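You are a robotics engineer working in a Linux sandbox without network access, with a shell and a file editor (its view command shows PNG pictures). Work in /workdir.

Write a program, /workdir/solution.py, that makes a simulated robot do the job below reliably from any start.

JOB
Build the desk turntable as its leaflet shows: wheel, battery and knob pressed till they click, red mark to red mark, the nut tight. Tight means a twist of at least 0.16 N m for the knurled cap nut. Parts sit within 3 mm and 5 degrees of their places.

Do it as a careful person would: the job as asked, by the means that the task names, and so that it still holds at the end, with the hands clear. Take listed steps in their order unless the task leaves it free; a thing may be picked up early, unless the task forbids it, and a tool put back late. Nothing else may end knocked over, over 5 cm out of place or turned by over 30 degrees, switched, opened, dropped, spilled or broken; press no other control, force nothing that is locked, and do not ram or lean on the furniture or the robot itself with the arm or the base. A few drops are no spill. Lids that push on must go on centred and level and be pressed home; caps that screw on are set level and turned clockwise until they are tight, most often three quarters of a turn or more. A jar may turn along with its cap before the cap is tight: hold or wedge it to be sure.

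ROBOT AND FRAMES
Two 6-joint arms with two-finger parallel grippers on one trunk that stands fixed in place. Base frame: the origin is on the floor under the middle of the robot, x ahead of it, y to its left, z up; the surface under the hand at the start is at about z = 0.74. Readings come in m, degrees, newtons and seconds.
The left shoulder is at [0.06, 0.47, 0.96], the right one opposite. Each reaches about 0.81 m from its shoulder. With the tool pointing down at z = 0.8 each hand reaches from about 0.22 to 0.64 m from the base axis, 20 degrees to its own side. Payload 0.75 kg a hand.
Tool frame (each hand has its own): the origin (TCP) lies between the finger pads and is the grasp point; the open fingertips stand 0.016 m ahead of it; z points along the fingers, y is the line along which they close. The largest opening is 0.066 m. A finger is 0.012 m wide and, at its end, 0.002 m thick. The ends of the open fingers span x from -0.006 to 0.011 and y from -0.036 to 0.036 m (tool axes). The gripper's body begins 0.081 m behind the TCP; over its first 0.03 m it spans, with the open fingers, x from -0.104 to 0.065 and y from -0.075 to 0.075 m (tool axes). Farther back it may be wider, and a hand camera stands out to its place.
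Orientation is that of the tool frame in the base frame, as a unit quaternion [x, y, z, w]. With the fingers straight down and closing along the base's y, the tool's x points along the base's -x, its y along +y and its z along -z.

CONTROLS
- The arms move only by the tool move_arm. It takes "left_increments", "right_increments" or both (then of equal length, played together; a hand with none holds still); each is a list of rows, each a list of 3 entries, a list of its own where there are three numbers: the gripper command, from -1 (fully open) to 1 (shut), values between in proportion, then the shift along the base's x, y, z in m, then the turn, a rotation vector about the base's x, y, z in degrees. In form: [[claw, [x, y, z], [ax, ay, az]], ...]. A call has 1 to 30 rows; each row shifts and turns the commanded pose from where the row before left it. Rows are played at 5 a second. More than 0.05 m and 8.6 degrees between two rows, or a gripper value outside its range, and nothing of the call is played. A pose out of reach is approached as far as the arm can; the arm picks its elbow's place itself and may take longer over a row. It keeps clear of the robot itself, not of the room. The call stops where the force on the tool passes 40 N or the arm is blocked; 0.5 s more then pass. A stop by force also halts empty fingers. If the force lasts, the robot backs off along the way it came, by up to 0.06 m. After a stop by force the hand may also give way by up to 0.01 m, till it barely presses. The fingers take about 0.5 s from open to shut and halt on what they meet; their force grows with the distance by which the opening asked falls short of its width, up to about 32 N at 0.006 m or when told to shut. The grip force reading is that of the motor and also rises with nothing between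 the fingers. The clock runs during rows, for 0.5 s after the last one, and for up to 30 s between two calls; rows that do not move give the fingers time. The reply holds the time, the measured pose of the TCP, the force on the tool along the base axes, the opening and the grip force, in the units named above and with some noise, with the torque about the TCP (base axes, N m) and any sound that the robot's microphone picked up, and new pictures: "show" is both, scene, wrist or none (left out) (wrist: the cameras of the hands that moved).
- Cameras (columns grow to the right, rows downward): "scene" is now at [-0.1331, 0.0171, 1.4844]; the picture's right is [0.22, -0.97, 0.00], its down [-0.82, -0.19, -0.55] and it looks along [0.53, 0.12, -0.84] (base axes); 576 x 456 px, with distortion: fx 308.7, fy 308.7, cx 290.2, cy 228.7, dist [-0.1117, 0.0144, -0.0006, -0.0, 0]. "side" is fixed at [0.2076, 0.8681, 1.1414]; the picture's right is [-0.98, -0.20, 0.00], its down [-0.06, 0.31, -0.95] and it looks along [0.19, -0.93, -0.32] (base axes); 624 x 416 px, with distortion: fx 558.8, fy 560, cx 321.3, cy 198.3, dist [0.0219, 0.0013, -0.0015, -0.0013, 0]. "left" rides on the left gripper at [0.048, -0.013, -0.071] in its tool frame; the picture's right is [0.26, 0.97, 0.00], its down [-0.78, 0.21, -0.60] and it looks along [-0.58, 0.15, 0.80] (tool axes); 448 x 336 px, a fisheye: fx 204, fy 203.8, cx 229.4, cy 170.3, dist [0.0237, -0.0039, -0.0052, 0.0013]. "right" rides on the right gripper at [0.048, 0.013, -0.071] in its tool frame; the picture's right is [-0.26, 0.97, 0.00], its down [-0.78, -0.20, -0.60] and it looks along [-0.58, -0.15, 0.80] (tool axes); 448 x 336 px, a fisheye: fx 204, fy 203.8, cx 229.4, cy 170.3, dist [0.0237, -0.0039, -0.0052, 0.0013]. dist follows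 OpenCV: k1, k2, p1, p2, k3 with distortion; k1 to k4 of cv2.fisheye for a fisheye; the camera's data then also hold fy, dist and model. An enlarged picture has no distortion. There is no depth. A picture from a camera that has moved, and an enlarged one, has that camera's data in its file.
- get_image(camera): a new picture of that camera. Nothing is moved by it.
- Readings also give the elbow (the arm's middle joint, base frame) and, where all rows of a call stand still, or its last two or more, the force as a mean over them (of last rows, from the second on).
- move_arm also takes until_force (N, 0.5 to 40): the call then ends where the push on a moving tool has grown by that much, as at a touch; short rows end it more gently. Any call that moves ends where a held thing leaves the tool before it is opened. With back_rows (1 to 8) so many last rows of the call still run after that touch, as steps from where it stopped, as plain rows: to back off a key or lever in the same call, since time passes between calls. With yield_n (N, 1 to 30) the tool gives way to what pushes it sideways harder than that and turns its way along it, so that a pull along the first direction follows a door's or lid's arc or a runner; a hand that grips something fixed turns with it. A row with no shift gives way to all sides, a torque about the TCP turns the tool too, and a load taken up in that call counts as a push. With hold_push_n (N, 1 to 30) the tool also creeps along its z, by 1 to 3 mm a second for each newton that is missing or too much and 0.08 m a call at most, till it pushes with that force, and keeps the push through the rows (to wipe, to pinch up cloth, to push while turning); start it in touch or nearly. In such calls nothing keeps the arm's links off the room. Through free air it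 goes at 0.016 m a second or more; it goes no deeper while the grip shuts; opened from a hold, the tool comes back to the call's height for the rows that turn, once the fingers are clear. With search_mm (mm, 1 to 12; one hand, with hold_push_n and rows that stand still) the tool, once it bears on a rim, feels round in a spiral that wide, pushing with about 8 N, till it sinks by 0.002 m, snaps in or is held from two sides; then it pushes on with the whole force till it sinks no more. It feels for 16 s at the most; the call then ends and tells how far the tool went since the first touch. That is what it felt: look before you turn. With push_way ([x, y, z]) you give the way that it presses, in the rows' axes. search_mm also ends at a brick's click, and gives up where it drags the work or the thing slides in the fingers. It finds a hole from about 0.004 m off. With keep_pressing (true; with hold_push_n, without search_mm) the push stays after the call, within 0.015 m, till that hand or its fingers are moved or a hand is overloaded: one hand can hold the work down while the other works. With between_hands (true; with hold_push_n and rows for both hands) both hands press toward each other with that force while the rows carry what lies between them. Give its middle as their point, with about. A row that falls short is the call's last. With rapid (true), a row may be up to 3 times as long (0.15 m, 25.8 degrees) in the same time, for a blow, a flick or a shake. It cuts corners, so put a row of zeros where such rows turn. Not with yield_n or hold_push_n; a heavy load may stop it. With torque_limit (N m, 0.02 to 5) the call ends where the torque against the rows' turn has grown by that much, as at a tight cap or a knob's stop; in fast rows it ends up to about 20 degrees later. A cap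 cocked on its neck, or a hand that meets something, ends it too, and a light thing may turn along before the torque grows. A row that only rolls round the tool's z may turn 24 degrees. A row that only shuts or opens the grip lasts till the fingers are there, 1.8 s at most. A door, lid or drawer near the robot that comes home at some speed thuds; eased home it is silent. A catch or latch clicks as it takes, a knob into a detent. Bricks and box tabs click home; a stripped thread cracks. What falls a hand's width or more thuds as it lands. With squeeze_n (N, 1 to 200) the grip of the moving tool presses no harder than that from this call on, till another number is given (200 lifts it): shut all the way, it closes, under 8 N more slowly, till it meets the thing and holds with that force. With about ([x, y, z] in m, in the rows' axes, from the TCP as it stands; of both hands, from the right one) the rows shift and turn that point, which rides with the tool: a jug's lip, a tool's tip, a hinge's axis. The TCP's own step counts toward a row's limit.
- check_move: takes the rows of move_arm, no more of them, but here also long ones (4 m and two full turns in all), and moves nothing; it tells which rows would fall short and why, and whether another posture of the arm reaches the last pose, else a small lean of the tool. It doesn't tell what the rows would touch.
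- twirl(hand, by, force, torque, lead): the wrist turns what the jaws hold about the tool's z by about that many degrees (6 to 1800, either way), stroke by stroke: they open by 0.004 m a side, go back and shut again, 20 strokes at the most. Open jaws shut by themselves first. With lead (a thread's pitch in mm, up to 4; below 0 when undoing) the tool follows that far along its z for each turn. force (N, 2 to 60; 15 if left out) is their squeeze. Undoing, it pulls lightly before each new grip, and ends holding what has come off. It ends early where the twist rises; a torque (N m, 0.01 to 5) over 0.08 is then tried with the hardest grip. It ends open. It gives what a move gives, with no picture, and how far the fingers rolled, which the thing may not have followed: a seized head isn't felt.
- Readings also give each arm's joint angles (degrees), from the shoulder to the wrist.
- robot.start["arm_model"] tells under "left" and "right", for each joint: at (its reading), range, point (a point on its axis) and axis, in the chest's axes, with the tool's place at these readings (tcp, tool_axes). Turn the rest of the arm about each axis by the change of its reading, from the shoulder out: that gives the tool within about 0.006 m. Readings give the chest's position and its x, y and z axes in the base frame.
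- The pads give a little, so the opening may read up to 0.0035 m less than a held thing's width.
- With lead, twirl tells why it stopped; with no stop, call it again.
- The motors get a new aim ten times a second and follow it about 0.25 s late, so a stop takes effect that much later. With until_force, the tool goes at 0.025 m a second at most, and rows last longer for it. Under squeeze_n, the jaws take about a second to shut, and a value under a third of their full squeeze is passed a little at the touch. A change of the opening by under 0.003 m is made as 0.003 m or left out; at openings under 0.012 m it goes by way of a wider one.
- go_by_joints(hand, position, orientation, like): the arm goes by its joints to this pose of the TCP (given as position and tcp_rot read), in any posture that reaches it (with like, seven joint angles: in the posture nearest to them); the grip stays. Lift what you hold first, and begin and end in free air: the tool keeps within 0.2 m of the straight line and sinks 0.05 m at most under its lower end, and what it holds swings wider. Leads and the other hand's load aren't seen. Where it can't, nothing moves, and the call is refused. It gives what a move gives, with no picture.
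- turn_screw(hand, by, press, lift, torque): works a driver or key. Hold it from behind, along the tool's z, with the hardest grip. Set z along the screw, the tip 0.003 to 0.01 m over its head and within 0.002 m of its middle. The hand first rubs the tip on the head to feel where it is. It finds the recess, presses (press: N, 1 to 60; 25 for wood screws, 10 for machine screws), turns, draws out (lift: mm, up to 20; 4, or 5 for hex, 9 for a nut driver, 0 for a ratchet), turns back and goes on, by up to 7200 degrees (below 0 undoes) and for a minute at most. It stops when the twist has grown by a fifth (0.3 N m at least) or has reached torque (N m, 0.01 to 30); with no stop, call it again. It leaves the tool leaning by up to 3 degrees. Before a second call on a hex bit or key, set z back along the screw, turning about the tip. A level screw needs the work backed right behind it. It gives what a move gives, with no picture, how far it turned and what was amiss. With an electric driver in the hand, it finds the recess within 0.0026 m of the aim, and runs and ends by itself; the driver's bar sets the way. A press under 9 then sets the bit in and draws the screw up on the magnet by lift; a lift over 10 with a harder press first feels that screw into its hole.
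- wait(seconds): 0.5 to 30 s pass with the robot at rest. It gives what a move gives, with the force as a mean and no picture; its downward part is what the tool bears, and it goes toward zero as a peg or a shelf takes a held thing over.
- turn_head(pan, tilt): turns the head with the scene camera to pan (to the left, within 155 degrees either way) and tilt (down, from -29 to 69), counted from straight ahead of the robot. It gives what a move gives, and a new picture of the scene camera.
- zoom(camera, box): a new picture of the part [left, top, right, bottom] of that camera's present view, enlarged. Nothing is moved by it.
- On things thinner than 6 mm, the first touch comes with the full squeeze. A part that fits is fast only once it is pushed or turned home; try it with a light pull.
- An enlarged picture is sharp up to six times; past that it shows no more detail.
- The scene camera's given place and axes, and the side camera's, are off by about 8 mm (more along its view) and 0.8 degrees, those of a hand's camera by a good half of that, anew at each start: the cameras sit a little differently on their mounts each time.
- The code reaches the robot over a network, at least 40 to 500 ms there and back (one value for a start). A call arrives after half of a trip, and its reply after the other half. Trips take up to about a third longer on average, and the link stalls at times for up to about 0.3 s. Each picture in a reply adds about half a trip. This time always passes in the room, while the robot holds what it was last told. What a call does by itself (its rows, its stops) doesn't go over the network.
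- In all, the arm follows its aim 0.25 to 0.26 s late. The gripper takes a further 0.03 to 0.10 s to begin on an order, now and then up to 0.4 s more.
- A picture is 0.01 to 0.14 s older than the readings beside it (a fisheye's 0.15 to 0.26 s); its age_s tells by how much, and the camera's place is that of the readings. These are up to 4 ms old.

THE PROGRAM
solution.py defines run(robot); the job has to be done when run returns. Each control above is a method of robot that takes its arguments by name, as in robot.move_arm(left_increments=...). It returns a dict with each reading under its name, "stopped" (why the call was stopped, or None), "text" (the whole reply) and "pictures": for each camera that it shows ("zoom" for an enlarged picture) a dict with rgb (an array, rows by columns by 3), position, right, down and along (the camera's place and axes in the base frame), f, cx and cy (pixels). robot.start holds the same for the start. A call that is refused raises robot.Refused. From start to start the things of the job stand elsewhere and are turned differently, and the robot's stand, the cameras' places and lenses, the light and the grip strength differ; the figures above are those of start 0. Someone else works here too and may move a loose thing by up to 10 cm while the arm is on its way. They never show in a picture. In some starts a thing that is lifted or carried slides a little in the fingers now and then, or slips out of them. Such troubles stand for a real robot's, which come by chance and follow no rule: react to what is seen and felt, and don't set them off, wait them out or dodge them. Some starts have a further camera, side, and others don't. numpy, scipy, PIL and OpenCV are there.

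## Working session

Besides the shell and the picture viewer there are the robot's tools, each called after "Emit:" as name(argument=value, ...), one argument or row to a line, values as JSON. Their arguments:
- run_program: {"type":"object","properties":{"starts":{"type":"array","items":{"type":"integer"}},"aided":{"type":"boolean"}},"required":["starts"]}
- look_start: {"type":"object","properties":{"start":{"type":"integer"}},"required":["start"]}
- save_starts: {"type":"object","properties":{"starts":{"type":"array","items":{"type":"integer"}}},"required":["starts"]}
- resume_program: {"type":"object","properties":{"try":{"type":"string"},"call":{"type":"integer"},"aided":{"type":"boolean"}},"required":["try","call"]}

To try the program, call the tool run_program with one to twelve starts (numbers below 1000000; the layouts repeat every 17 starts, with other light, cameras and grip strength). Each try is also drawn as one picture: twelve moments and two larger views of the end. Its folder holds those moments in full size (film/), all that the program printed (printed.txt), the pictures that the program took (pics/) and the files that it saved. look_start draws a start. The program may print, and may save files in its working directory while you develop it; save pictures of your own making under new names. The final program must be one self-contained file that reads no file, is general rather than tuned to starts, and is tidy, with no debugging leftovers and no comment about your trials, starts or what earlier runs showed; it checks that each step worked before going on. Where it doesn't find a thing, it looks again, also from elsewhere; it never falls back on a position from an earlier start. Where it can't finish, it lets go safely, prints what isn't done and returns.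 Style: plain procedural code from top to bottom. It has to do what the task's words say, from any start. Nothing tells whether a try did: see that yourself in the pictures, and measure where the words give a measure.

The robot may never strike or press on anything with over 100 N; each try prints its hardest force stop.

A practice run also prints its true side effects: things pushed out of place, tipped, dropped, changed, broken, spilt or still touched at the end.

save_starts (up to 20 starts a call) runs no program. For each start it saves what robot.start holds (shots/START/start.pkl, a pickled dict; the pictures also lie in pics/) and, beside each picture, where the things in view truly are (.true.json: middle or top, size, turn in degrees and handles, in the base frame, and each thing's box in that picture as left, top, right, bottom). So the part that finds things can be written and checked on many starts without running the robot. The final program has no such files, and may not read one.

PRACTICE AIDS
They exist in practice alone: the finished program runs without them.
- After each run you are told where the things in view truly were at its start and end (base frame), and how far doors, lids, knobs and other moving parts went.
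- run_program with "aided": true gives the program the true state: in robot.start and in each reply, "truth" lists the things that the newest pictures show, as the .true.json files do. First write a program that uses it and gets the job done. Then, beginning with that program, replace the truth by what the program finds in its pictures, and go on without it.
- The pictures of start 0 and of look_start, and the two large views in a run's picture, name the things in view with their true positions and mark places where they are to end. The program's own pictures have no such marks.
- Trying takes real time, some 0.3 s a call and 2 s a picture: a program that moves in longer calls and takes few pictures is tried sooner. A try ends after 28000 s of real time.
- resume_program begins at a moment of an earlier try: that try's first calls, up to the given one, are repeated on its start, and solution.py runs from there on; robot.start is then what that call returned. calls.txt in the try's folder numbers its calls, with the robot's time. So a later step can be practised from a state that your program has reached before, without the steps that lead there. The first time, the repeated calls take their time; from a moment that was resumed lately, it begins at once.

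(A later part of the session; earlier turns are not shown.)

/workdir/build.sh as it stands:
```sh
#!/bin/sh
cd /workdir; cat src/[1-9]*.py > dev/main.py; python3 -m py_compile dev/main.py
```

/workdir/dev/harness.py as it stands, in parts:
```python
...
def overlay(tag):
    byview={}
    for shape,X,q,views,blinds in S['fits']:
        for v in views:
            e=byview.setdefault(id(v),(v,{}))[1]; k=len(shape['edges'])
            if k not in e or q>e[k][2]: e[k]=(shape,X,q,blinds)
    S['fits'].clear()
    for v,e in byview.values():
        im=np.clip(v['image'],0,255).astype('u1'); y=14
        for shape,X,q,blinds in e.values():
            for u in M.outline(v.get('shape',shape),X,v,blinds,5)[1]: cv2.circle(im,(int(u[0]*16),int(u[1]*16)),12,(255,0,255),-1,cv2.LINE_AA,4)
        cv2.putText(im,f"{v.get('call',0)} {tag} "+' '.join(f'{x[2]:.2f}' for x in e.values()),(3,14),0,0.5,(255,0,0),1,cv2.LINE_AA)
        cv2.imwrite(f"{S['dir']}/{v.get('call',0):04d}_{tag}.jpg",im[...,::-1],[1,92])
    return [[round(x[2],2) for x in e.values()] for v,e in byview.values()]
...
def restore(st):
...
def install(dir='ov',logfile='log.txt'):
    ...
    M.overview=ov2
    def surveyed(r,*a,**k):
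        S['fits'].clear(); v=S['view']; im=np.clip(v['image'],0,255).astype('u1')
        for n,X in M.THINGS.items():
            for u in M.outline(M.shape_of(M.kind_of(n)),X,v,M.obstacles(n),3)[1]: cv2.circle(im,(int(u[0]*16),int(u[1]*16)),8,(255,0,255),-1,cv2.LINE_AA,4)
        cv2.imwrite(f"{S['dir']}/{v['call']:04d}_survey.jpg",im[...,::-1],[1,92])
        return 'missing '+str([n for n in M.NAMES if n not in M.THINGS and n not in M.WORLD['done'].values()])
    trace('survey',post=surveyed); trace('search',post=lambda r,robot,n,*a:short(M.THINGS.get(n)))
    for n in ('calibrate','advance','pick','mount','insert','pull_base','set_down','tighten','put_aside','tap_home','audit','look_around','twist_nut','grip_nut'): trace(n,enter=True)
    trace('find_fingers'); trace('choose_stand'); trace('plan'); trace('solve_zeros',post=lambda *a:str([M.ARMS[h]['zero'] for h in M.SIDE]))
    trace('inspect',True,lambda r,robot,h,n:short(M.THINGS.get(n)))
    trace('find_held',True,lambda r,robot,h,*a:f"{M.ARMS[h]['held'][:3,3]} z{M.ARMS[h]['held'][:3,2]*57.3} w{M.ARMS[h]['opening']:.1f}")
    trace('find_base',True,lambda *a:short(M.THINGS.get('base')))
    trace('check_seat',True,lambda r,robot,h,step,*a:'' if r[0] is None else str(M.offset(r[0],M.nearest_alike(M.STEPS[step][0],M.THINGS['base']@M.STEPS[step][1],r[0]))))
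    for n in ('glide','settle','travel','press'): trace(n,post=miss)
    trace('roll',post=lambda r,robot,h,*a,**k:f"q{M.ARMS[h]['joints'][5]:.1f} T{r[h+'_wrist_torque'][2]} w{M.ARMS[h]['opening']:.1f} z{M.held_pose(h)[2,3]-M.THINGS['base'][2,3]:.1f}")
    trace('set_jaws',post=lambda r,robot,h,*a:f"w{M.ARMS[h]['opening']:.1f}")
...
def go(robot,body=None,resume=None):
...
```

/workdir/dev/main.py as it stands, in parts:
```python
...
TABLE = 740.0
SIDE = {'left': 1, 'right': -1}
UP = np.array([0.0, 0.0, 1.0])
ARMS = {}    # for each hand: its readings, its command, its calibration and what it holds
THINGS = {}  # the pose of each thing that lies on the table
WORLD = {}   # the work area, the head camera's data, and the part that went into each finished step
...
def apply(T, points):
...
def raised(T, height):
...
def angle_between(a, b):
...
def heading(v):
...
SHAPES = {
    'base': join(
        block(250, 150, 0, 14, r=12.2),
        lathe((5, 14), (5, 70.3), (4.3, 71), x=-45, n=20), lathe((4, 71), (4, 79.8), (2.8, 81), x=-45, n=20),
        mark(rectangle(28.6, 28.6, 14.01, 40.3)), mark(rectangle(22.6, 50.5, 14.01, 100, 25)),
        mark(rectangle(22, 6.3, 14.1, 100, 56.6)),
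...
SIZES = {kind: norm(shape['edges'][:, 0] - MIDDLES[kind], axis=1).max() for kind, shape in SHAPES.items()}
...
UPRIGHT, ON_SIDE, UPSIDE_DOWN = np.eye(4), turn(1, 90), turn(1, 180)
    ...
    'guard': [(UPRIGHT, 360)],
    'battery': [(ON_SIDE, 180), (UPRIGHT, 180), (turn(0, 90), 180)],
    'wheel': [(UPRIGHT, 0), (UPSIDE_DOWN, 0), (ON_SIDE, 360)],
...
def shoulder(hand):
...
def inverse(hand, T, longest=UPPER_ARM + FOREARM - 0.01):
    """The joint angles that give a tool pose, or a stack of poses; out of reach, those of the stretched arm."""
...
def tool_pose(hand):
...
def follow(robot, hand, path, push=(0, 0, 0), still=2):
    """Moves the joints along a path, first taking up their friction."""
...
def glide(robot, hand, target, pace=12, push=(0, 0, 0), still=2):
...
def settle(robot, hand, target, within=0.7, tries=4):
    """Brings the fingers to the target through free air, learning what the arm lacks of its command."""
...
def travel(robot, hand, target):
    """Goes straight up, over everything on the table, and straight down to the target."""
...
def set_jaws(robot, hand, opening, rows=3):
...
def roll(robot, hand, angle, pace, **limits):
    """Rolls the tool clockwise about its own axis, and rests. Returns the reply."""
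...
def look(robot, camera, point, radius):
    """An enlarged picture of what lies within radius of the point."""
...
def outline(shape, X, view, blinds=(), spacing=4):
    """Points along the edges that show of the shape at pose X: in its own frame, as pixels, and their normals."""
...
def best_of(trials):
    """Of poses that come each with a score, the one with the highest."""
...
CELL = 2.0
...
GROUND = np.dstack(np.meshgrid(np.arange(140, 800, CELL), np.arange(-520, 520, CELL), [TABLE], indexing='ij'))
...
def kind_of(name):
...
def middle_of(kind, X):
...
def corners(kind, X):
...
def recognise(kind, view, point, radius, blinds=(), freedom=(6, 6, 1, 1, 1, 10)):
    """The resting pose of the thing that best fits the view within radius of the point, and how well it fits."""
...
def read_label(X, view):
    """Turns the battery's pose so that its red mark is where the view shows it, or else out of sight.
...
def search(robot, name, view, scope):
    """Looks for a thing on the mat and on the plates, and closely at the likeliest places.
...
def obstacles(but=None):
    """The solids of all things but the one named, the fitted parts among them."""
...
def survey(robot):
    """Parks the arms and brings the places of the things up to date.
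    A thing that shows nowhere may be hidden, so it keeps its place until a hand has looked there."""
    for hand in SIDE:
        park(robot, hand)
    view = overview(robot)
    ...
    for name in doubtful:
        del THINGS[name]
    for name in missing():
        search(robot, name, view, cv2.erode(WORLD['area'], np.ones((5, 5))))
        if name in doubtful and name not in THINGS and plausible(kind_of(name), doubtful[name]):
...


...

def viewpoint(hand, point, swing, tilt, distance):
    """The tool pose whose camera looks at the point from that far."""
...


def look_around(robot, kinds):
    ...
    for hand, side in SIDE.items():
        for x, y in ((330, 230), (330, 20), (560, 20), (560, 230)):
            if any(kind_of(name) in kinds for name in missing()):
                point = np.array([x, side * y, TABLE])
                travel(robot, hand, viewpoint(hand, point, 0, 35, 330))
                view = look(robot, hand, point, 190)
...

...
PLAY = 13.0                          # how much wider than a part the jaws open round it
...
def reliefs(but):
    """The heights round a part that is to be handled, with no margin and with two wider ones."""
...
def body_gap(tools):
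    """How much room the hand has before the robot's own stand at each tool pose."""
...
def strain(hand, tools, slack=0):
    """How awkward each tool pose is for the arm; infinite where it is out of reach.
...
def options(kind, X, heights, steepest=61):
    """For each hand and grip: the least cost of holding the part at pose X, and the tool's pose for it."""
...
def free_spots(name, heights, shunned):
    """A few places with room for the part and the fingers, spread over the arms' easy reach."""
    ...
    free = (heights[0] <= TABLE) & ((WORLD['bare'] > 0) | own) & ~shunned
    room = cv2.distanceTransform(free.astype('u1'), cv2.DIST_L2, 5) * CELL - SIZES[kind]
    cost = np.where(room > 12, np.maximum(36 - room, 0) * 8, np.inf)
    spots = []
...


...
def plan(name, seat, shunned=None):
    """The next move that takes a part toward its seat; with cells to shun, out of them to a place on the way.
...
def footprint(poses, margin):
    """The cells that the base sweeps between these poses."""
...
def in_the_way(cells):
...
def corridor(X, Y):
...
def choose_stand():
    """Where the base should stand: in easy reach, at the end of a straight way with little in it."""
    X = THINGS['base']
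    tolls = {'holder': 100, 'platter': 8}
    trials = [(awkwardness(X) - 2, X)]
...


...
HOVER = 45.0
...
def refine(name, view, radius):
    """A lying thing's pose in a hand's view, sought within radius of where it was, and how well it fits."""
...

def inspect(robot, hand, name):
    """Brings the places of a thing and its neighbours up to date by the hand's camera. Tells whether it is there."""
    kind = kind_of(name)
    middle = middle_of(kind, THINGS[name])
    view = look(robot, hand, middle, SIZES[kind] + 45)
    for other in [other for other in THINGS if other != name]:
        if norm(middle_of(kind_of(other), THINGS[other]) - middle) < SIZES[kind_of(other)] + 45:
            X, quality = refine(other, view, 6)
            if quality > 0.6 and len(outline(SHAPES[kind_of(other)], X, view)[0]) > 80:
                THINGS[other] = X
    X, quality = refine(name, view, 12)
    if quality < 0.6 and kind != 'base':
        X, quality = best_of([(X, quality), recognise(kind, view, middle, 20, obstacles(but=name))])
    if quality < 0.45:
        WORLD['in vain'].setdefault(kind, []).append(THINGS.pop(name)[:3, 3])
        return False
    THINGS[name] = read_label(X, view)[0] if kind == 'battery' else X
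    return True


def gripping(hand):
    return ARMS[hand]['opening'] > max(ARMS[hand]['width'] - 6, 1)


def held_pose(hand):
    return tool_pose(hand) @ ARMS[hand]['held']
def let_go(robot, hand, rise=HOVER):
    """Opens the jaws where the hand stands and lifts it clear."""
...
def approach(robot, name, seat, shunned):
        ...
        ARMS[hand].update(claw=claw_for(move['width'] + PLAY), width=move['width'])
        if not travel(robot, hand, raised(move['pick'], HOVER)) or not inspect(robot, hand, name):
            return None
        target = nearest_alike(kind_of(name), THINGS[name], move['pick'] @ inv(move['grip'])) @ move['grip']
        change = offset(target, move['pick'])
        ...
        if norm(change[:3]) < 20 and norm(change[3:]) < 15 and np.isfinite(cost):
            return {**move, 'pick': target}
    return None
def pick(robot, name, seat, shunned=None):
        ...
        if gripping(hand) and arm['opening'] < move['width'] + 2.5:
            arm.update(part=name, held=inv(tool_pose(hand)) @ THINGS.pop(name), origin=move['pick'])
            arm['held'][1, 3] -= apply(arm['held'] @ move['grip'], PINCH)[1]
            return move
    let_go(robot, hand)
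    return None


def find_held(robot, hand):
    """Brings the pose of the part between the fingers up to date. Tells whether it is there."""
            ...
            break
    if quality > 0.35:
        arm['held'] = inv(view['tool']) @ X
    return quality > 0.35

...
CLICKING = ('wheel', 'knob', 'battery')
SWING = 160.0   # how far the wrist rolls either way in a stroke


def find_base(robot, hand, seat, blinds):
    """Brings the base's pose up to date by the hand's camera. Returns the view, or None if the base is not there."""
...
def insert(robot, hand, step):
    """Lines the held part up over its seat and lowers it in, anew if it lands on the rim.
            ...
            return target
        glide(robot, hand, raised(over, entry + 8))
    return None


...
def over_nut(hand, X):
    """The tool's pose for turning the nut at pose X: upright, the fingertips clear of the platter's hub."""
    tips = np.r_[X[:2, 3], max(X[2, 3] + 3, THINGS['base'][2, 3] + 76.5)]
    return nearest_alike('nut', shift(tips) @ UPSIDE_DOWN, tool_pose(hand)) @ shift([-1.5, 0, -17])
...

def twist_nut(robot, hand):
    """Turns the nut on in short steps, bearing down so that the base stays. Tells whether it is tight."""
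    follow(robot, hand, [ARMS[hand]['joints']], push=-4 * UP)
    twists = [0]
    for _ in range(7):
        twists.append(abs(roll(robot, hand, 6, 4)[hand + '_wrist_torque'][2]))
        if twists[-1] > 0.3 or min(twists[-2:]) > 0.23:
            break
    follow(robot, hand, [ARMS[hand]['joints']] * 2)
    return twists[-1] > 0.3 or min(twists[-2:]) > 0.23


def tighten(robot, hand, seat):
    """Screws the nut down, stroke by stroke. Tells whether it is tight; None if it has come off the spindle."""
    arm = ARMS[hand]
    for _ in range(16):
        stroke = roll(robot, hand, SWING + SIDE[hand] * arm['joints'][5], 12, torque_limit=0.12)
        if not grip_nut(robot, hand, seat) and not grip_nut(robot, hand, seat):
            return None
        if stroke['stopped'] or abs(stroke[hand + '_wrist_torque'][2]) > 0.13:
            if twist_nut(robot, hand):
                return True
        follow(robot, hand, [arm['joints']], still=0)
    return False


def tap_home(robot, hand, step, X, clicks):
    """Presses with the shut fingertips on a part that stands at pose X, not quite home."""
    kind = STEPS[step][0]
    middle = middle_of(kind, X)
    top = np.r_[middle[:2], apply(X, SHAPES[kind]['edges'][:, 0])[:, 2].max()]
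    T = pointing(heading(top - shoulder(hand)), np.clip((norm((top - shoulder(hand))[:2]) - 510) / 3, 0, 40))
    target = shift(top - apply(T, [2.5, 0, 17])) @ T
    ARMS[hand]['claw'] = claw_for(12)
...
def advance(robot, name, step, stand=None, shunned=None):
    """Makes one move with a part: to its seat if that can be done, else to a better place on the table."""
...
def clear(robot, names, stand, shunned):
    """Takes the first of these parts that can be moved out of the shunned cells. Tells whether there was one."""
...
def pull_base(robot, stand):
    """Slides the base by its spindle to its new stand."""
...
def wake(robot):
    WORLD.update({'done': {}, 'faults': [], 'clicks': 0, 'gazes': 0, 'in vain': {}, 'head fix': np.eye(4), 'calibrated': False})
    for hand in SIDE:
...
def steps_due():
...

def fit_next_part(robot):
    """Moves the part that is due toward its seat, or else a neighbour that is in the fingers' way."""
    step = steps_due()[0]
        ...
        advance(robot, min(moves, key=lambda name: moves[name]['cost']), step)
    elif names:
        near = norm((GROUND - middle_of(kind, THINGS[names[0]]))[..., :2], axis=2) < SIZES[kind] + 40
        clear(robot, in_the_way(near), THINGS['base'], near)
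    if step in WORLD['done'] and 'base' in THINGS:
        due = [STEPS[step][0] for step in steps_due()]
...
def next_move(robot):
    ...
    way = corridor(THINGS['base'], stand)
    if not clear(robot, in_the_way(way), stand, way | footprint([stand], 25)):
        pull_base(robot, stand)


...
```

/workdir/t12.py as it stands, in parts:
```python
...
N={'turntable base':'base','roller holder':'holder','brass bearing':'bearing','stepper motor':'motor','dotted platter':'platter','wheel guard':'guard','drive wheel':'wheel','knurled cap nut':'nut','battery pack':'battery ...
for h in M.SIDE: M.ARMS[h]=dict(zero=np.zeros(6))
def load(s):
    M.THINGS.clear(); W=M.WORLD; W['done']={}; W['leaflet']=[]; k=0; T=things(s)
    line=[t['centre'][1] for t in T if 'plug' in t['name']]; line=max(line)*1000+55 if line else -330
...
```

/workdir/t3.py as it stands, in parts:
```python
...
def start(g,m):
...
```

View /workdir/v/a.png

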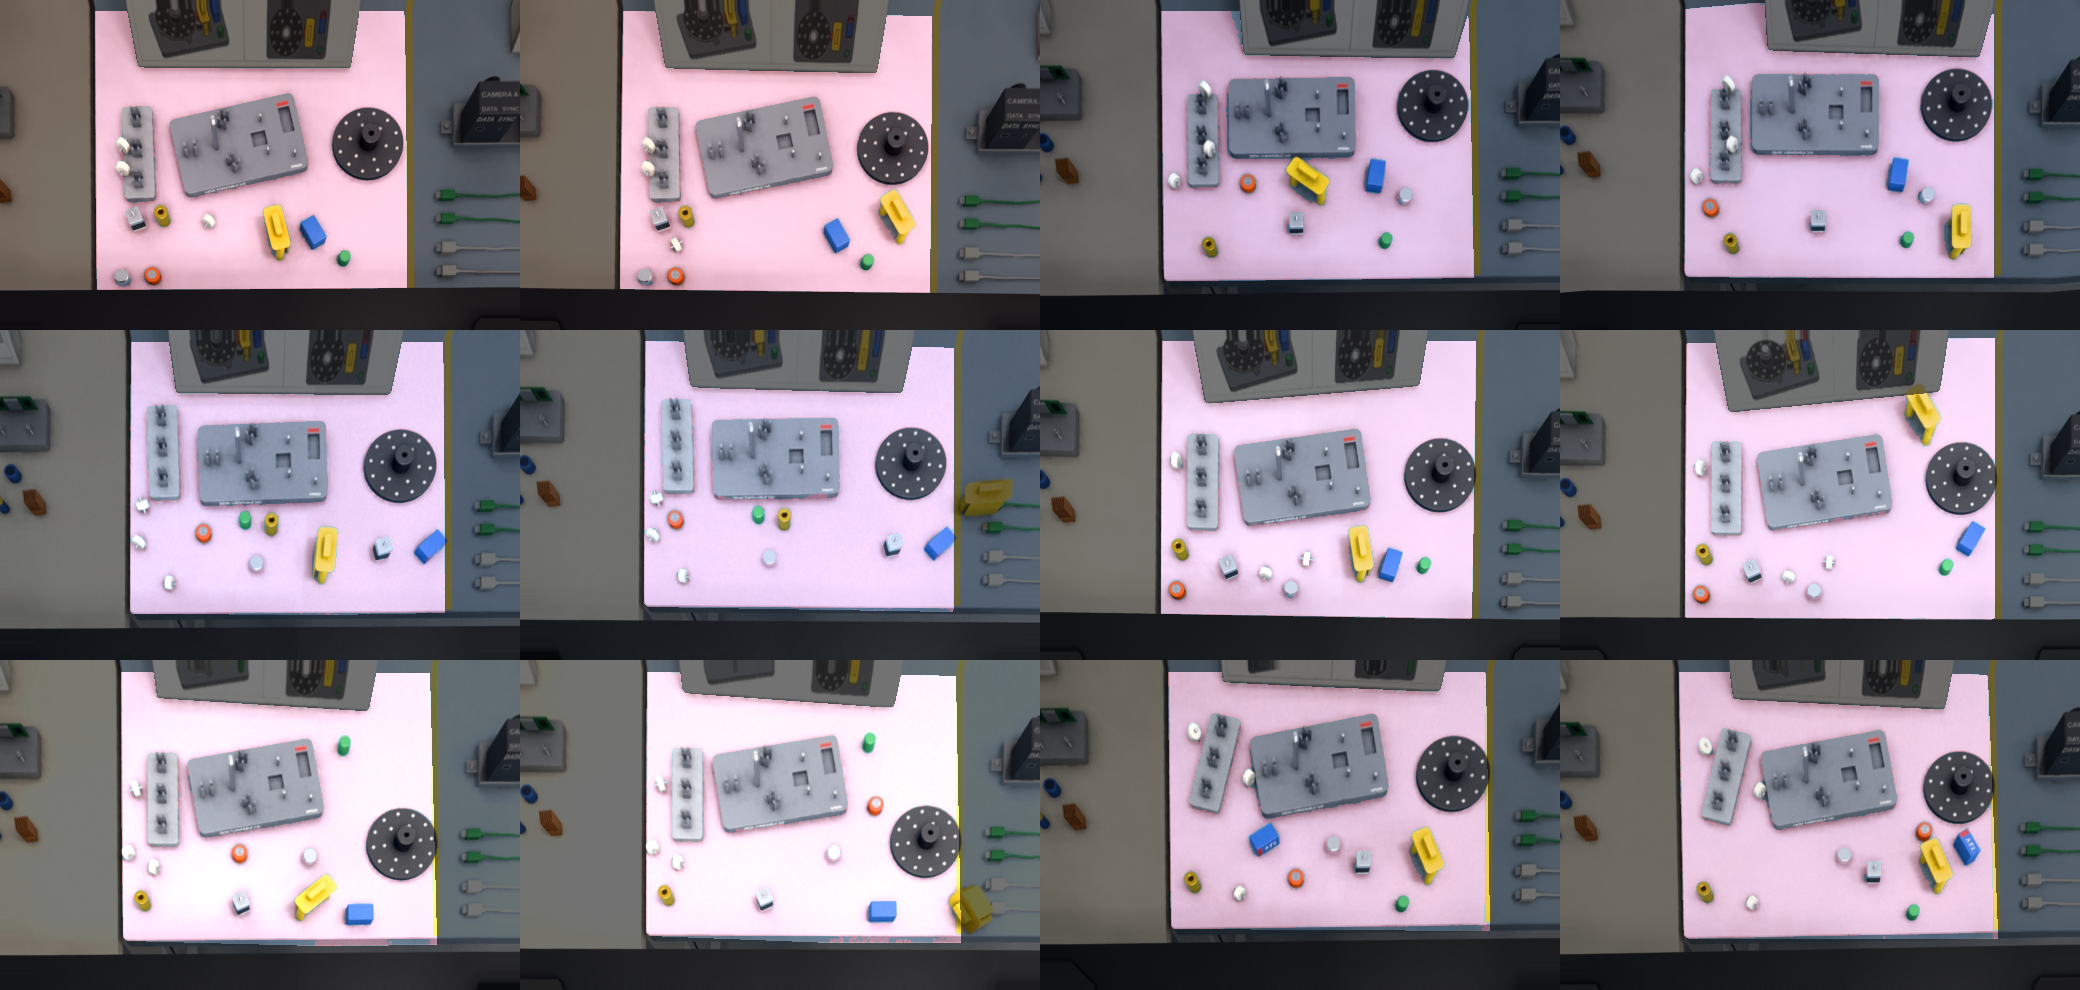

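```bash
cd /workdir && cat > ed.py <<'E'
def sub(f,a,b):
    import glob
    f=glob.glob(f'/workdir/src/{f}*.py')[0]
    s=open(f).read(); assert s.count(a)==1,(f,a,s.count(a)); open(f,'w').write(s.replace(a,b))
def func(f,name,new):
    import glob,re
    f=glob.glob(f'/workdir/src/{f}*.py')[0]
    s=open(f).read(); m=re.search(r'^def '+name+r'\(.*?(?=\n\n\n|\n*\Z)',s,re.S|re.M); assert m,name
    open(f,'w').write(s[:m.start()]+new.strip('\n')+s[m.end():] if new else s[:m.start()]+s[m.end()+3:])
E
python3 - <<'E'
from ed import *
sub(5,"        search(robot, name, view, cv2.erode(WORLD['area'], np.ones((5, 5))))","        search(robot, name, view, cv2.erode(WORLD['area'] | np.roll(WORLD['area'], -15, 1), np.ones((5, 5))))")
sub(5,"""        for x, y in ((330, 230), (330, 20), (560, 20), (560, 230)):""","""        for x, y, tilt in ((340, 230, 0), (340, 20, 0), (560, 20, 30), (560, 230, 30)):""")
sub(5,"viewpoint(hand, point, 0, 35, 330)","viewpoint(hand, point, 0, tilt, 300)")
func(8,'inspect','''
def inspect(robot, hand, name):
    """Brings the places of a thing and its neighbours up to date by the hand's camera.
    Returns how much lower than the table the arm sees them, or None if the thing is not there."""
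    kind = kind_of(name)
    middle = middle_of(kind, THINGS[name])
    view = look(robot, hand, middle, SIZES[kind] + 45)
    seen = [name]
    for other in [other for other in THINGS if other != name]:
        if norm(middle_of(kind_of(other), THINGS[other]) - middle) < SIZES[kind_of(other)] + 45:
            X, quality = refine(other, view, 6)
            if quality > 0.6 and len(outline(SHAPES[kind_of(other)], X, view)[0]) > 80:
                THINGS[other] = X
                seen.append(other)
    X, quality = refine(name, view, 12)
    if quality < 0.68 and kind != 'base':
        X, quality = best_of([(X, quality), recognise(kind, view, middle, 20, obstacles(but=name))])
    if quality < 0.45:
        WORLD['in vain'].setdefault(kind, []).append(THINGS.pop(name)[:3, 3])
        return None
    THINGS[name] = read_label(X, view)[0] if kind == 'battery' else X
    sink = np.clip(TABLE - min(corners(kind_of(each), THINGS[each])[:, 2].min() for each in seen), 0, 8)
    THINGS.update({each: raised(THINGS[each], sink) for each in seen})
    return sink
''')
sub(8,'''        if not travel(robot, hand, raised(move['pick'], HOVER)) or not inspect(robot, hand, name):
            return None
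''','''        if not travel(robot, hand, raised(move['pick'], HOVER)) or (sink := inspect(robot, hand, name)) is None:
            return None
''')
sub(8,"return {**move, 'pick': target}","return {**move, 'pick': raised(target, -sink), 'pose': raised(THINGS[name], -sink)}")
sub(8,"""            arm.update(part=name, held=inv(tool_pose(hand)) @ THINGS.pop(name), origin=move['pick'])
""","""            del THINGS[name]
            arm.update(part=name, held=inv(tool_pose(hand)) @ move['pose'], origin=move['pick'])
""")
sub(8,"""            return move
    let_go(robot, hand)
    return None""","""            return move
    arm['setbacks'].append(move['pick'])
    let_go(robot, hand)
    return None""")
sub(8,"""        glide(robot, hand, raised(over, entry + 8))
    return None""","""        glide(robot, hand, raised(over, entry + 8))
    ARMS[hand]['setbacks'].append(target)
    return None""")
sub(8,"def find_held(robot, hand):","def find_held(robot, hand, least=0.35):")
sub(8,"""    if quality > 0.35:
        arm['held'] = inv(view['tool']) @ X
    return quality > 0.35""","""    if quality > least:
        arm['held'] = inv(view['tool']) @ X
    return quality > least""")
sub(8,"THINGS['base'][2, 3] + 76.5)]","THINGS['base'][2, 3] + 75.5)]")
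func(8,'grip_nut','''
def find_nut(robot, hand, X):
    """Looks between the open fingers for the nut at pose X. Tells whether it stands on the spindle."""
    ARMS[hand]['held'] = inv(tool_pose(hand)) @ X
    if not find_held(robot, hand, least=0.5):
        return False
    X = held_pose(hand)
    return 66 < X[2, 3] - THINGS['base'][2, 3] < 86 and angle_between(X[:3, 2], UP) < 10


def grip_nut(robot, hand, seat):
    """Lets go of the nut, rolls back, and takes hold of it again in its middle. Tells whether it is on the spindle."""
    arm, X = ARMS[hand], held_pose(hand)
    set_jaws(robot, hand, arm['width'] + PLAY, 3)
    roll(robot, hand, SIDE[hand] * arm['joints'][5] - SWING, 23)
    if not find_nut(robot, hand, X):
        glide(robot, hand, raised(tool_pose(hand), 30))
        find_base(robot, hand, seat, ())
        X = THINGS['base'] @ seat
        settle(robot, hand, raised(over_nut(hand, X), 22), within=1.5)
        if not any(find_nut(robot, hand, raised(X, height)) for height in (0, 7)):
            return False
    X = held_pose(hand)
    settle(robot, hand, over_nut(hand, X), within=1, tries=5)
    arm['held'] = inv(tool_pose(hand)) @ X
    arm['held'][1, 3] = 0
    set_jaws(robot, hand, 0, 4)
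    return gripping(hand) and arm['opening'] < arm['width'] + 2.5
''')
func(8,'twist_nut','''
def twist_nut(robot, hand):
    """Turns the nut on in short steps, bearing down so that the base stays. Returns the twist that it takes."""
    follow(robot, hand, [ARMS[hand]['joints']], push=-4 * UP)
    twists = []
    while len(twists) < 4 and sum(twists[-2:]) < 0.54:
        twists.append(abs(roll(robot, hand, 6, 4)[hand + '_wrist_torque'][2]))
    follow(robot, hand, [ARMS[hand]['joints']] * 2)
    return np.mean(twists[-2:])
''')
func(8,'tighten','''
def tighten(robot, hand, seat):
    """Screws the nut down, stroke by stroke. Tells whether it is tight; None if it has come off the spindle.
    The twist read at the end of a free stroke is the wrist's own friction."""
    arm, frictions, snug = ARMS[hand], [0.04], False
    for _ in range(15):
        if snug:
            twist = twist_nut(robot, hand) - np.mean(frictions)
            if twist > TIGHT:
                return True
            snug = twist > 0.08
        else:
            stroke = roll(robot, hand, SWING + SIDE[hand] * arm['joints'][5], 12, torque_limit=0.12)
            twist = stroke[hand + '_wrist_torque'][2]
            snug = bool(stroke['stopped']) or abs(twist) > 0.13
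            frictions += [] if snug else [twist]
        if not any(grip_nut(robot, hand, seat) for _ in range(3)):
            return None
        follow(robot, hand, [arm['joints']], still=0)
    return False
''')
sub(8,"SWING = 160.0   # how far the wrist rolls either way in a stroke","SWING = 160.0   # how far the wrist rolls either way in a stroke\nTIGHT = 0.2     # N m: the twist asked of the nut, with a margin for the noise of its reading")
sub(8,"apply(X, SHAPES[kind]['edges'][:, 0])[:, 2].max()","corners(kind, X)[:, 2].max()")
sub(9,'''    elif names:
        near = norm((GROUND - middle_of(kind, THINGS[names[0]]))[..., :2], axis=2) < SIZES[kind] + 40
        clear(robot, in_the_way(near), THINGS['base'], near)
''','''    elif names:
        make_room(robot, names[0], seat)
''')
sub(9,'''def fit_next_part(robot):
    """Moves the part that is due toward its seat, or else a neighbour that is in the fingers' way."""''','''def make_room(robot, name, seat):
    """Looks closely at a part that no grip seems to suit. If still none does, moves one of its neighbours away."""
    kind = kind_of(name)
    middle = middle_of(kind, THINGS[name])
    hand = min(SIDE, key=lambda hand: norm(middle - shoulder(hand)))
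    travel(robot, hand, viewpoint(hand, middle, 0, lean(hand, middle), 190))
    if inspect(robot, hand, name) is None:
        return
    if plan(name, THINGS['base'] @ seat):
        return advance(robot, name, steps_due()[0])
    near = norm((GROUND - middle)[..., :2], axis=2) < SIZES[kind] + 40
    clear(robot, [other for other in in_the_way(near) if other != name], THINGS['base'], near)


def fit_next_part(robot):
    """Moves the part that is due toward its seat."""''')
sub(5,'''def viewpoint(''','''def lean(hand, point):
    """The tilt with which the hand easily reaches the point."""
    return np.clip((norm((point - shoulder(hand))[:2]) - 510) / 3, 0, 40)


def viewpoint(''')
sub(8,"np.clip((norm((top - shoulder(hand))[:2]) - 510) / 3, 0, 40))","lean(hand, top))")
sub(5,"""        for x, y, tilt in ((340, 230, 0), (340, 20, 0), (560, 20, 30), (560, 230, 30)):""","""        for x, y in ((340, 230), (340, 20), (560, 20), (560, 230)):""")
sub(5,"viewpoint(hand, point, 0, tilt, 300)","viewpoint(hand, point, 0, lean(hand, point), 300)")
sub(2,"'battery': [(ON_SIDE","'battery': [(ON_SIDE")
E
./build.sh; sed -i "s/M.ARMS\[h\]=dict(zero=np.zeros(6))/M.ARMS[h]=dict(zero=np.zeros(6),setbacks=[])/; s/astype('u1')$/astype('u1'); W['bare']=W['area']/" t12.py
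python3 - <<'E'
import sys; sys.path.insert(0,'dev')
import harness as H, main as M, numpy as np, pickle
H.restore(pickle.load(open('runs/015_start12/cp/0408.pkl','rb')))
for h in M.SIDE:
    M.ARMS[h]['setbacks']=[]
    for x,y in ((340,230),(340,20),(560,20),(560,230),(250,200),(620,0)):
      for d in (300,190):
        p=np.array([x,M.SIDE[h]*y,740.]); T=M.viewpoint(h,p,0,M.lean(h,p),d)
        if h=='left': print(x,y,d,T[:3,3],M.inverse(h,T),M.strain(h,T[None]),M.body_gap(T[None]))
E
timeout 550 python3 t12.py
```

```text
340 230 300 [220.9 281.4 908.9] [ 49.5 -12.7 134.3  -0.   58.4   8.9] [0.] [90.1]
340 230 190 [280.1 253.3 820.5] [ 44.5   9.9 128.7  -0.   41.4   3.9] [0.] [59.]
340 20 300 [232.  120.8 893.3] [ 64.1   9.5 111.4  -0.9  52.4   6.5] [0.] [76.6]
340 20 190 [285.2  67.8 813. ] [60.9 29.2 98.  -0.4 46.2  3.1] [0.] [52.1]
560 20 300 [383.1 127.5 789.7] [  48.4   26.9  122.3 -155.2    9.9  160.5] [inf] [106.1]
560 20 190 [472.8  69.9 762.7] [ 44.7  42.6  95.7 -46.8   2.4  48.9] [inf] [181.4]
560 230 300 [396.3 265.9 871.4] [ 32.1   8.7 118.9  -2.7  37.7   8.4] [0.1] [173.2]
560 230 190 [479.3 245.2 802.3] [ 28.5  29.2 101.9  -1.3  34.    3.9] [0.1] [227.1]
250 200 300 [147.3 279.2 908.9] [ 65.4 -20.3 141.1  -0.   59.2  10.6] [0.] [74.9]
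250 200 190 [197.7 237.4 820.5] [ 59.4   4.4 136.9  -0.   38.7   4.5] [inf] [-1.]
620 0 300 [439.4 101.4 789.7] [  45.5   33.3  108.3 -112.7    3.8  117. ] [inf] [157.8]
620 0 190 [531.1  46.9 762.7] [42.4 50.8 77.8 -7.8 11.5  9.5] [inf] [235.9]
0 [540.  70.] -> [475. 195.] 0.8 missing ['holder']
   clear  roller 3 l22>20(5)* motor l0>0(3)*
     rol l0>0(1) rol l0>0(3) rol l17>30(1) mot l0>0(0) bea l0>0(0) whe l15>15(0) pla r15>15(6)* l30>30(2) nut l0>0(0) gua l37>37(3) kno l0>0(0) bat l7>7(10)* l37>52(7)* l7>7(1) 8
1 [500.  32.] -> [340.  15.] 0.0 missing []
   clear  roller 2 l0>0(3)* guard r0>0(3)* battery r45>45(8)*
     rol l7>37(6) rol l0>0(0) rol l0>0(6)* l7>7(0) mot l7>7(1) bea l0>0(0) whe l7>7(1) pla r15>15(0) nut l0>0(2) gua r0>0(0) kno r0>0(0) bat r7>7(0) 15
2 [534.  -6.] -> [355. -75.] 0.4 missing ['holder']
   clear  guard r0>0(3)* wheel r15>15(3)* knob r7>7(3)*
     rol l7>7(1) rol r15>15(1) rol l7>7(1) mot l22>22(3) bea l15>15(0) whe r0>0(0) pla r7>7(0) nut r0>0(0) gua r0>0(0) kno r7>7(0) bat r30>60(7)* r0>0(0) 2
3 [493. 116.] -> [460. 195.] 0.5 missing ['holder']
   clear 
     rol l0>0(0) rol l0>0(0) rol l0>0(0) mot l7>7(0) bea l0>0(0) whe l7>7(0) pla l45>45(5) nut l0>0(0) gua l0>0(0) kno l15>15(1) bat r37>52(7)* l0>0(1) 2
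4 [566.   9.] -> [340.  15.] 0.1 missing []
   clear  motor r7>7(3)* guard r7>7(3)* wheel l0>0(3)*
     rol l22>22(1) rol l7>37(6) rol l0>0(1) mot r0>0(0) bea l0>0(0) whe l7>7(0) pla r15>15(0) nut r15>15(8)* l15>15(4)* l0>0(0) gua r0>0(0) kno r0>0(0) bat r30>60(8)* r0>0(0) 6
5 [517.  10.] -> [ 400. -120.] 0.4 missing []
   clear  guard NONE knob r0>0(3)*
     rol l15>15(1) rol r37>7(6) rol l0>0(63)* l0>0(63)* l0>0(63)* l0>0(63)* LOOP mot r45>45(7) bea l30>30(2) whe r22>22(2) pla r7>7(0) nut r0>0(0) gua NONE kno r0>0(0) bat r7>7(10)* r45>45(6)* r0>0(0) 24
6 [537.   7.] -> [340.  15.] 0.0 missing []
   clear  bearing l15>15(3)* guard r0>0(3)* wheel l0>0(3)* nut l0>0(3)* knob r22>22(4)*
     rol l17>30(3) rol l0>0(0) rol l0>0(0) mot r0>0(0) bea l0>0(0) whe l7>7(0) pla r15>15(0) nut l0>0(0) gua r0>0(0) kno r0>0(0) bat r37>52(6)* r0>0(0) 3
7 [523. -15.] -> [325.   0.] 0.1 missing []
   clear  roller 1 l15>0(7)* motor l0>0(63)* guard r0>0(3)* wheel l7>7(4)* nut r0>0(4)*
     rol l0>0(0) rol l30>30(3) rol l15>0(7) mot l15>15(1) bea l0>0(0) whe l7>7(0) pla r15>15(0) nut r0>0(1) gua r0>0(0) kno r0>0(0) bat r7>7(9)* r45>45(6)* r0>0(0) 12
8 [544. -74.] -> [ 400. -120.] 0.1 missing []
   clear  motor r0>0(3)* nut r7>7(3)* battery l45>45(6)* knob r0>0(3)*
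     rol l15>15(0) rol l37>37(3) rol l22>37(4) mot r0>0(0) bea l22>22(1) whe r15>15(2) pla r0>0(0) nut r0>0(0) gua r7>7(0) kno r0>0(0) bat r7>7(0) 2
9 [484.  -9.] -> [385.   0.] 1.0 missing []
   clear  roller 1 l7>7(3)* roller 3 l0>0(3)* motor l22>22(5)* guard r0>0(3)*
     rol l0>0(0) rol l7>7(1) rol l0>0(0) mot l22>22(2) bea l0>0(0) whe l15>15(1) pla r15>15(1) nut l0>0(0) gua r0>0(0) kno r0>0(0) bat r30>60(8)* r0>0(0) 10
10 [556. -20.] -> [355. -75.] 0.0 missing ['holder']
   clear  roller 3 l0>0(3)* guard r0>0(3)* nut r7>7(3)* knob r0>0(3)*
     rol l0>0(0) rol l15>15(1) rol l7>7(1) mot l22>22(3) bea l7>7(0) whe l22>22(2) pla r0>0(0) nut r0>0(0) gua r0>0(0) kno r7>7(0) bat r0>0(9)* r45>45(6)* r0>0(0) 8
11 [560.  -1.] -> [355. -75.] 0.0 missing []
   clear  roller 2 l0>0(3)* motor r7>7(3)* nut r15>15(4)*
     rol l27>22(5) rol l22>22(1) rol l7>7(1) mot r0>0(0) bea l7>7(0) whe l22>22(3) pla r0>0(0) nut r0>0(0) gua r0>0(0) kno r0>0(0) bat r7>7(9)* r45>45(6)* r0>0(0) 8
12 [543.   2.] -> [340.   0.] 0.1 missing []
   clear  motor r7>7(3)* guard r0>0(3)* wheel l7>7(4)* nut r0>0(4)*
     rol l0>0(0) rol l7>7(0) rol l0>0(0) mot r7>7(0) bea l0>0(0) whe l7>7(1) pla r7>7(0) nut r0>0(1) gua r0>0(0) kno r22>22(1) bat r0>0(9)* r45>45(6)* r0>0(0) 3
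13 [551. -27.] -> [340. -30.] 0.5 missing []
   clear  roller 3 l15>0(20)* motor r0>0(3)* wheel r7>7(3)* nut r0>0(3)* battery l0>0(7)*
     rol l0>0(0) rol l10>45(4) rol l0>0(0) mot r0>0(0) bea l0>0(0) whe r0>0(0) pla r7>7(0) nut r0>0(0) gua r0>0(0) kno r0>0(0) bat l37>52(8)* r0>0(0) 7
14 [548. -17.] -> [400.   0.] 2.6 missing []
   clear  wheel l0>0(3)*
     rol l22>22(3) rol l7>7(0) rol l7>16(3) mot r15>15(1) bea l15>15(1) whe l7>7(0) pla r7>7(0) nut r0>0(0) gua r22>22(3) kno l7>7(0) bat r37>52(7)* l0>0(0) 2
15 [473.  35.] -> [385.  60.] 1.2 missing []
   clear  motor r15>15(5)* wheel r0>0(3)*
     rol l0>0(0) rol l7>37(4) rol l9>37(4) mot r15>15(1) bea l0>0(0) whe r15>15(0) pla r30>30(2) nut r0>0(3)* l0>0(0) gua l7>7(0) kno r0>0(0) bat r0>0(9)* r45>45(6)* r7>7(0) 3
16 [536. -21.] -> [ 370. -120.] 0.0 missing []
   clear  roller 1 r7>7(3)* bearing r15>15(4)* guard l30>30(8)* nut r30>30(7)* battery r22>22(7)* knob r15>15(4)*
     rol r0>0(3) rol l37>37(3) rol l7>16(3) mot r15>15(1) bea r15>15(1) whe l37>37(4) pla r0>0(0) nut r0>0(3) gua r30>30(2) kno r0>0(0) bat r45>45(6)* r0>0(0) 7
```

```bash
cd /workdir && python3 - <<'E'
from ed import *
sub(5,"viewpoint(hand, point, 0, lean(hand, point), 300)","viewpoint(hand, point, 0, lean(hand, point) / 3, 300)")
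sub(9,"viewpoint(hand, middle, 0, lean(hand, middle), 190)","viewpoint(hand, middle, 0, lean(hand, middle) / 3, 220)")
E
./build.sh; python3 - <<'E'
from t12 import *
load(5); Y=M.choose_stand(); print(M.heading(Y[:,0]))
for n,X in M.THINGS.items(): print(n,X[:3,3].round(),round(M.heading(X[:,0])))
h=M.reliefs('guard'); print(np.sort(M.options('guard',M.THINGS['guard'],h)[0])[:5])
C=M.corridor(M.THINGS['base'],Y); print(M.free_spots('guard',h,C|M.footprint([Y],25)))
print(M.in_the_way(C))
E
```

```text
-92.0
base [517.  10. 740.] -92
roller 1 [369.  88. 752.] -62
roller 2 [628. -86. 752.] -71
roller 3 [561. 242. 752.] 54
bearing [328. 219. 740.] 115
motor [644. -17. 740.] 141
platter [ 579. -270.  740.] -167
guard [328. -97. 740.] -57
wheel [316. 118. 740.] -159
nut [307.  38. 740.] 54
battery [ 355. -305.  751.] 104
knob [ 329. -213.  740.] 28
holder [523. 185. 740.] -90
[0.   0.04 0.04 0.14 0.15]
[]
['guard', 'knob']
```

```bash
cd /workdir && python3 - <<'E'
from ed import *
sub(6,"""    room = cv2.distanceTransform(free.astype('u1'), cv2.DIST_L2, 5) * CELL - SIZES[kind]
    cost = np.where(room > 12,""","""    room = cv2.distanceTransform(free.astype('u1'), cv2.DIST_L2, 5) * CELL - SIZES[kind] + 10 * (kind == 'guard')
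    cost = np.where(room > 8,""")
sub(6,"tolls = {'holder': 100, 'platter': 8}","tolls = {'platter': 8, 'guard': 2, **dict.fromkeys(WORLD['stuck'], 30), 'holder': 100}")
sub(9,"""    if not clear(robot, in_the_way(way), stand, way | footprint([stand], 25)):
        pull_base(robot, stand)
""","""    names = [name for name in in_the_way(way) if name not in WORLD['stuck']]
    if not names:
        pull_base(robot, stand)
    elif not clear(robot, names, stand, way | footprint([stand], 25)):
        WORLD['stuck'] += names
""")
sub(9,"""'in vain': {}, 'head fix': np.eye(4), 'calibrated': False})""","""'in vain': {}, 'stuck': [],
                  'head fix': np.eye(4), 'calibrated': False})""")
E
./build.sh; sed -i "s/W\['leaflet'\]=\[\];/W['leaflet']=[]; W['stuck']=[];/" t12.py; python3 t12.py 5
sed -i "s/'look_around','twist_nut','grip_nut'/'look_around','twist_nut','grip_nut','make_room'/" dev/harness.py
cat > solution.py <<'E'
import sys; sys.path.insert(0,'/workdir/dev')
import harness as H
def run(robot): H.go(robot)
E
```

```text
5 [517.  10.] -> [ 400. -120.] 0.4 missing []
   clear  guard r22>22(7)* knob r0>0(3)*
     rol l15>15(1) rol r37>7(6) rol l0>15(3) mot r45>45(7) bea l22>22(1) whe r22>22(2) pla r7>7(0) nut r0>0(0) gua r30>30(2) kno r0>0(0) bat r7>7(10)* r45>45(6)* r0>0(0) 7
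```

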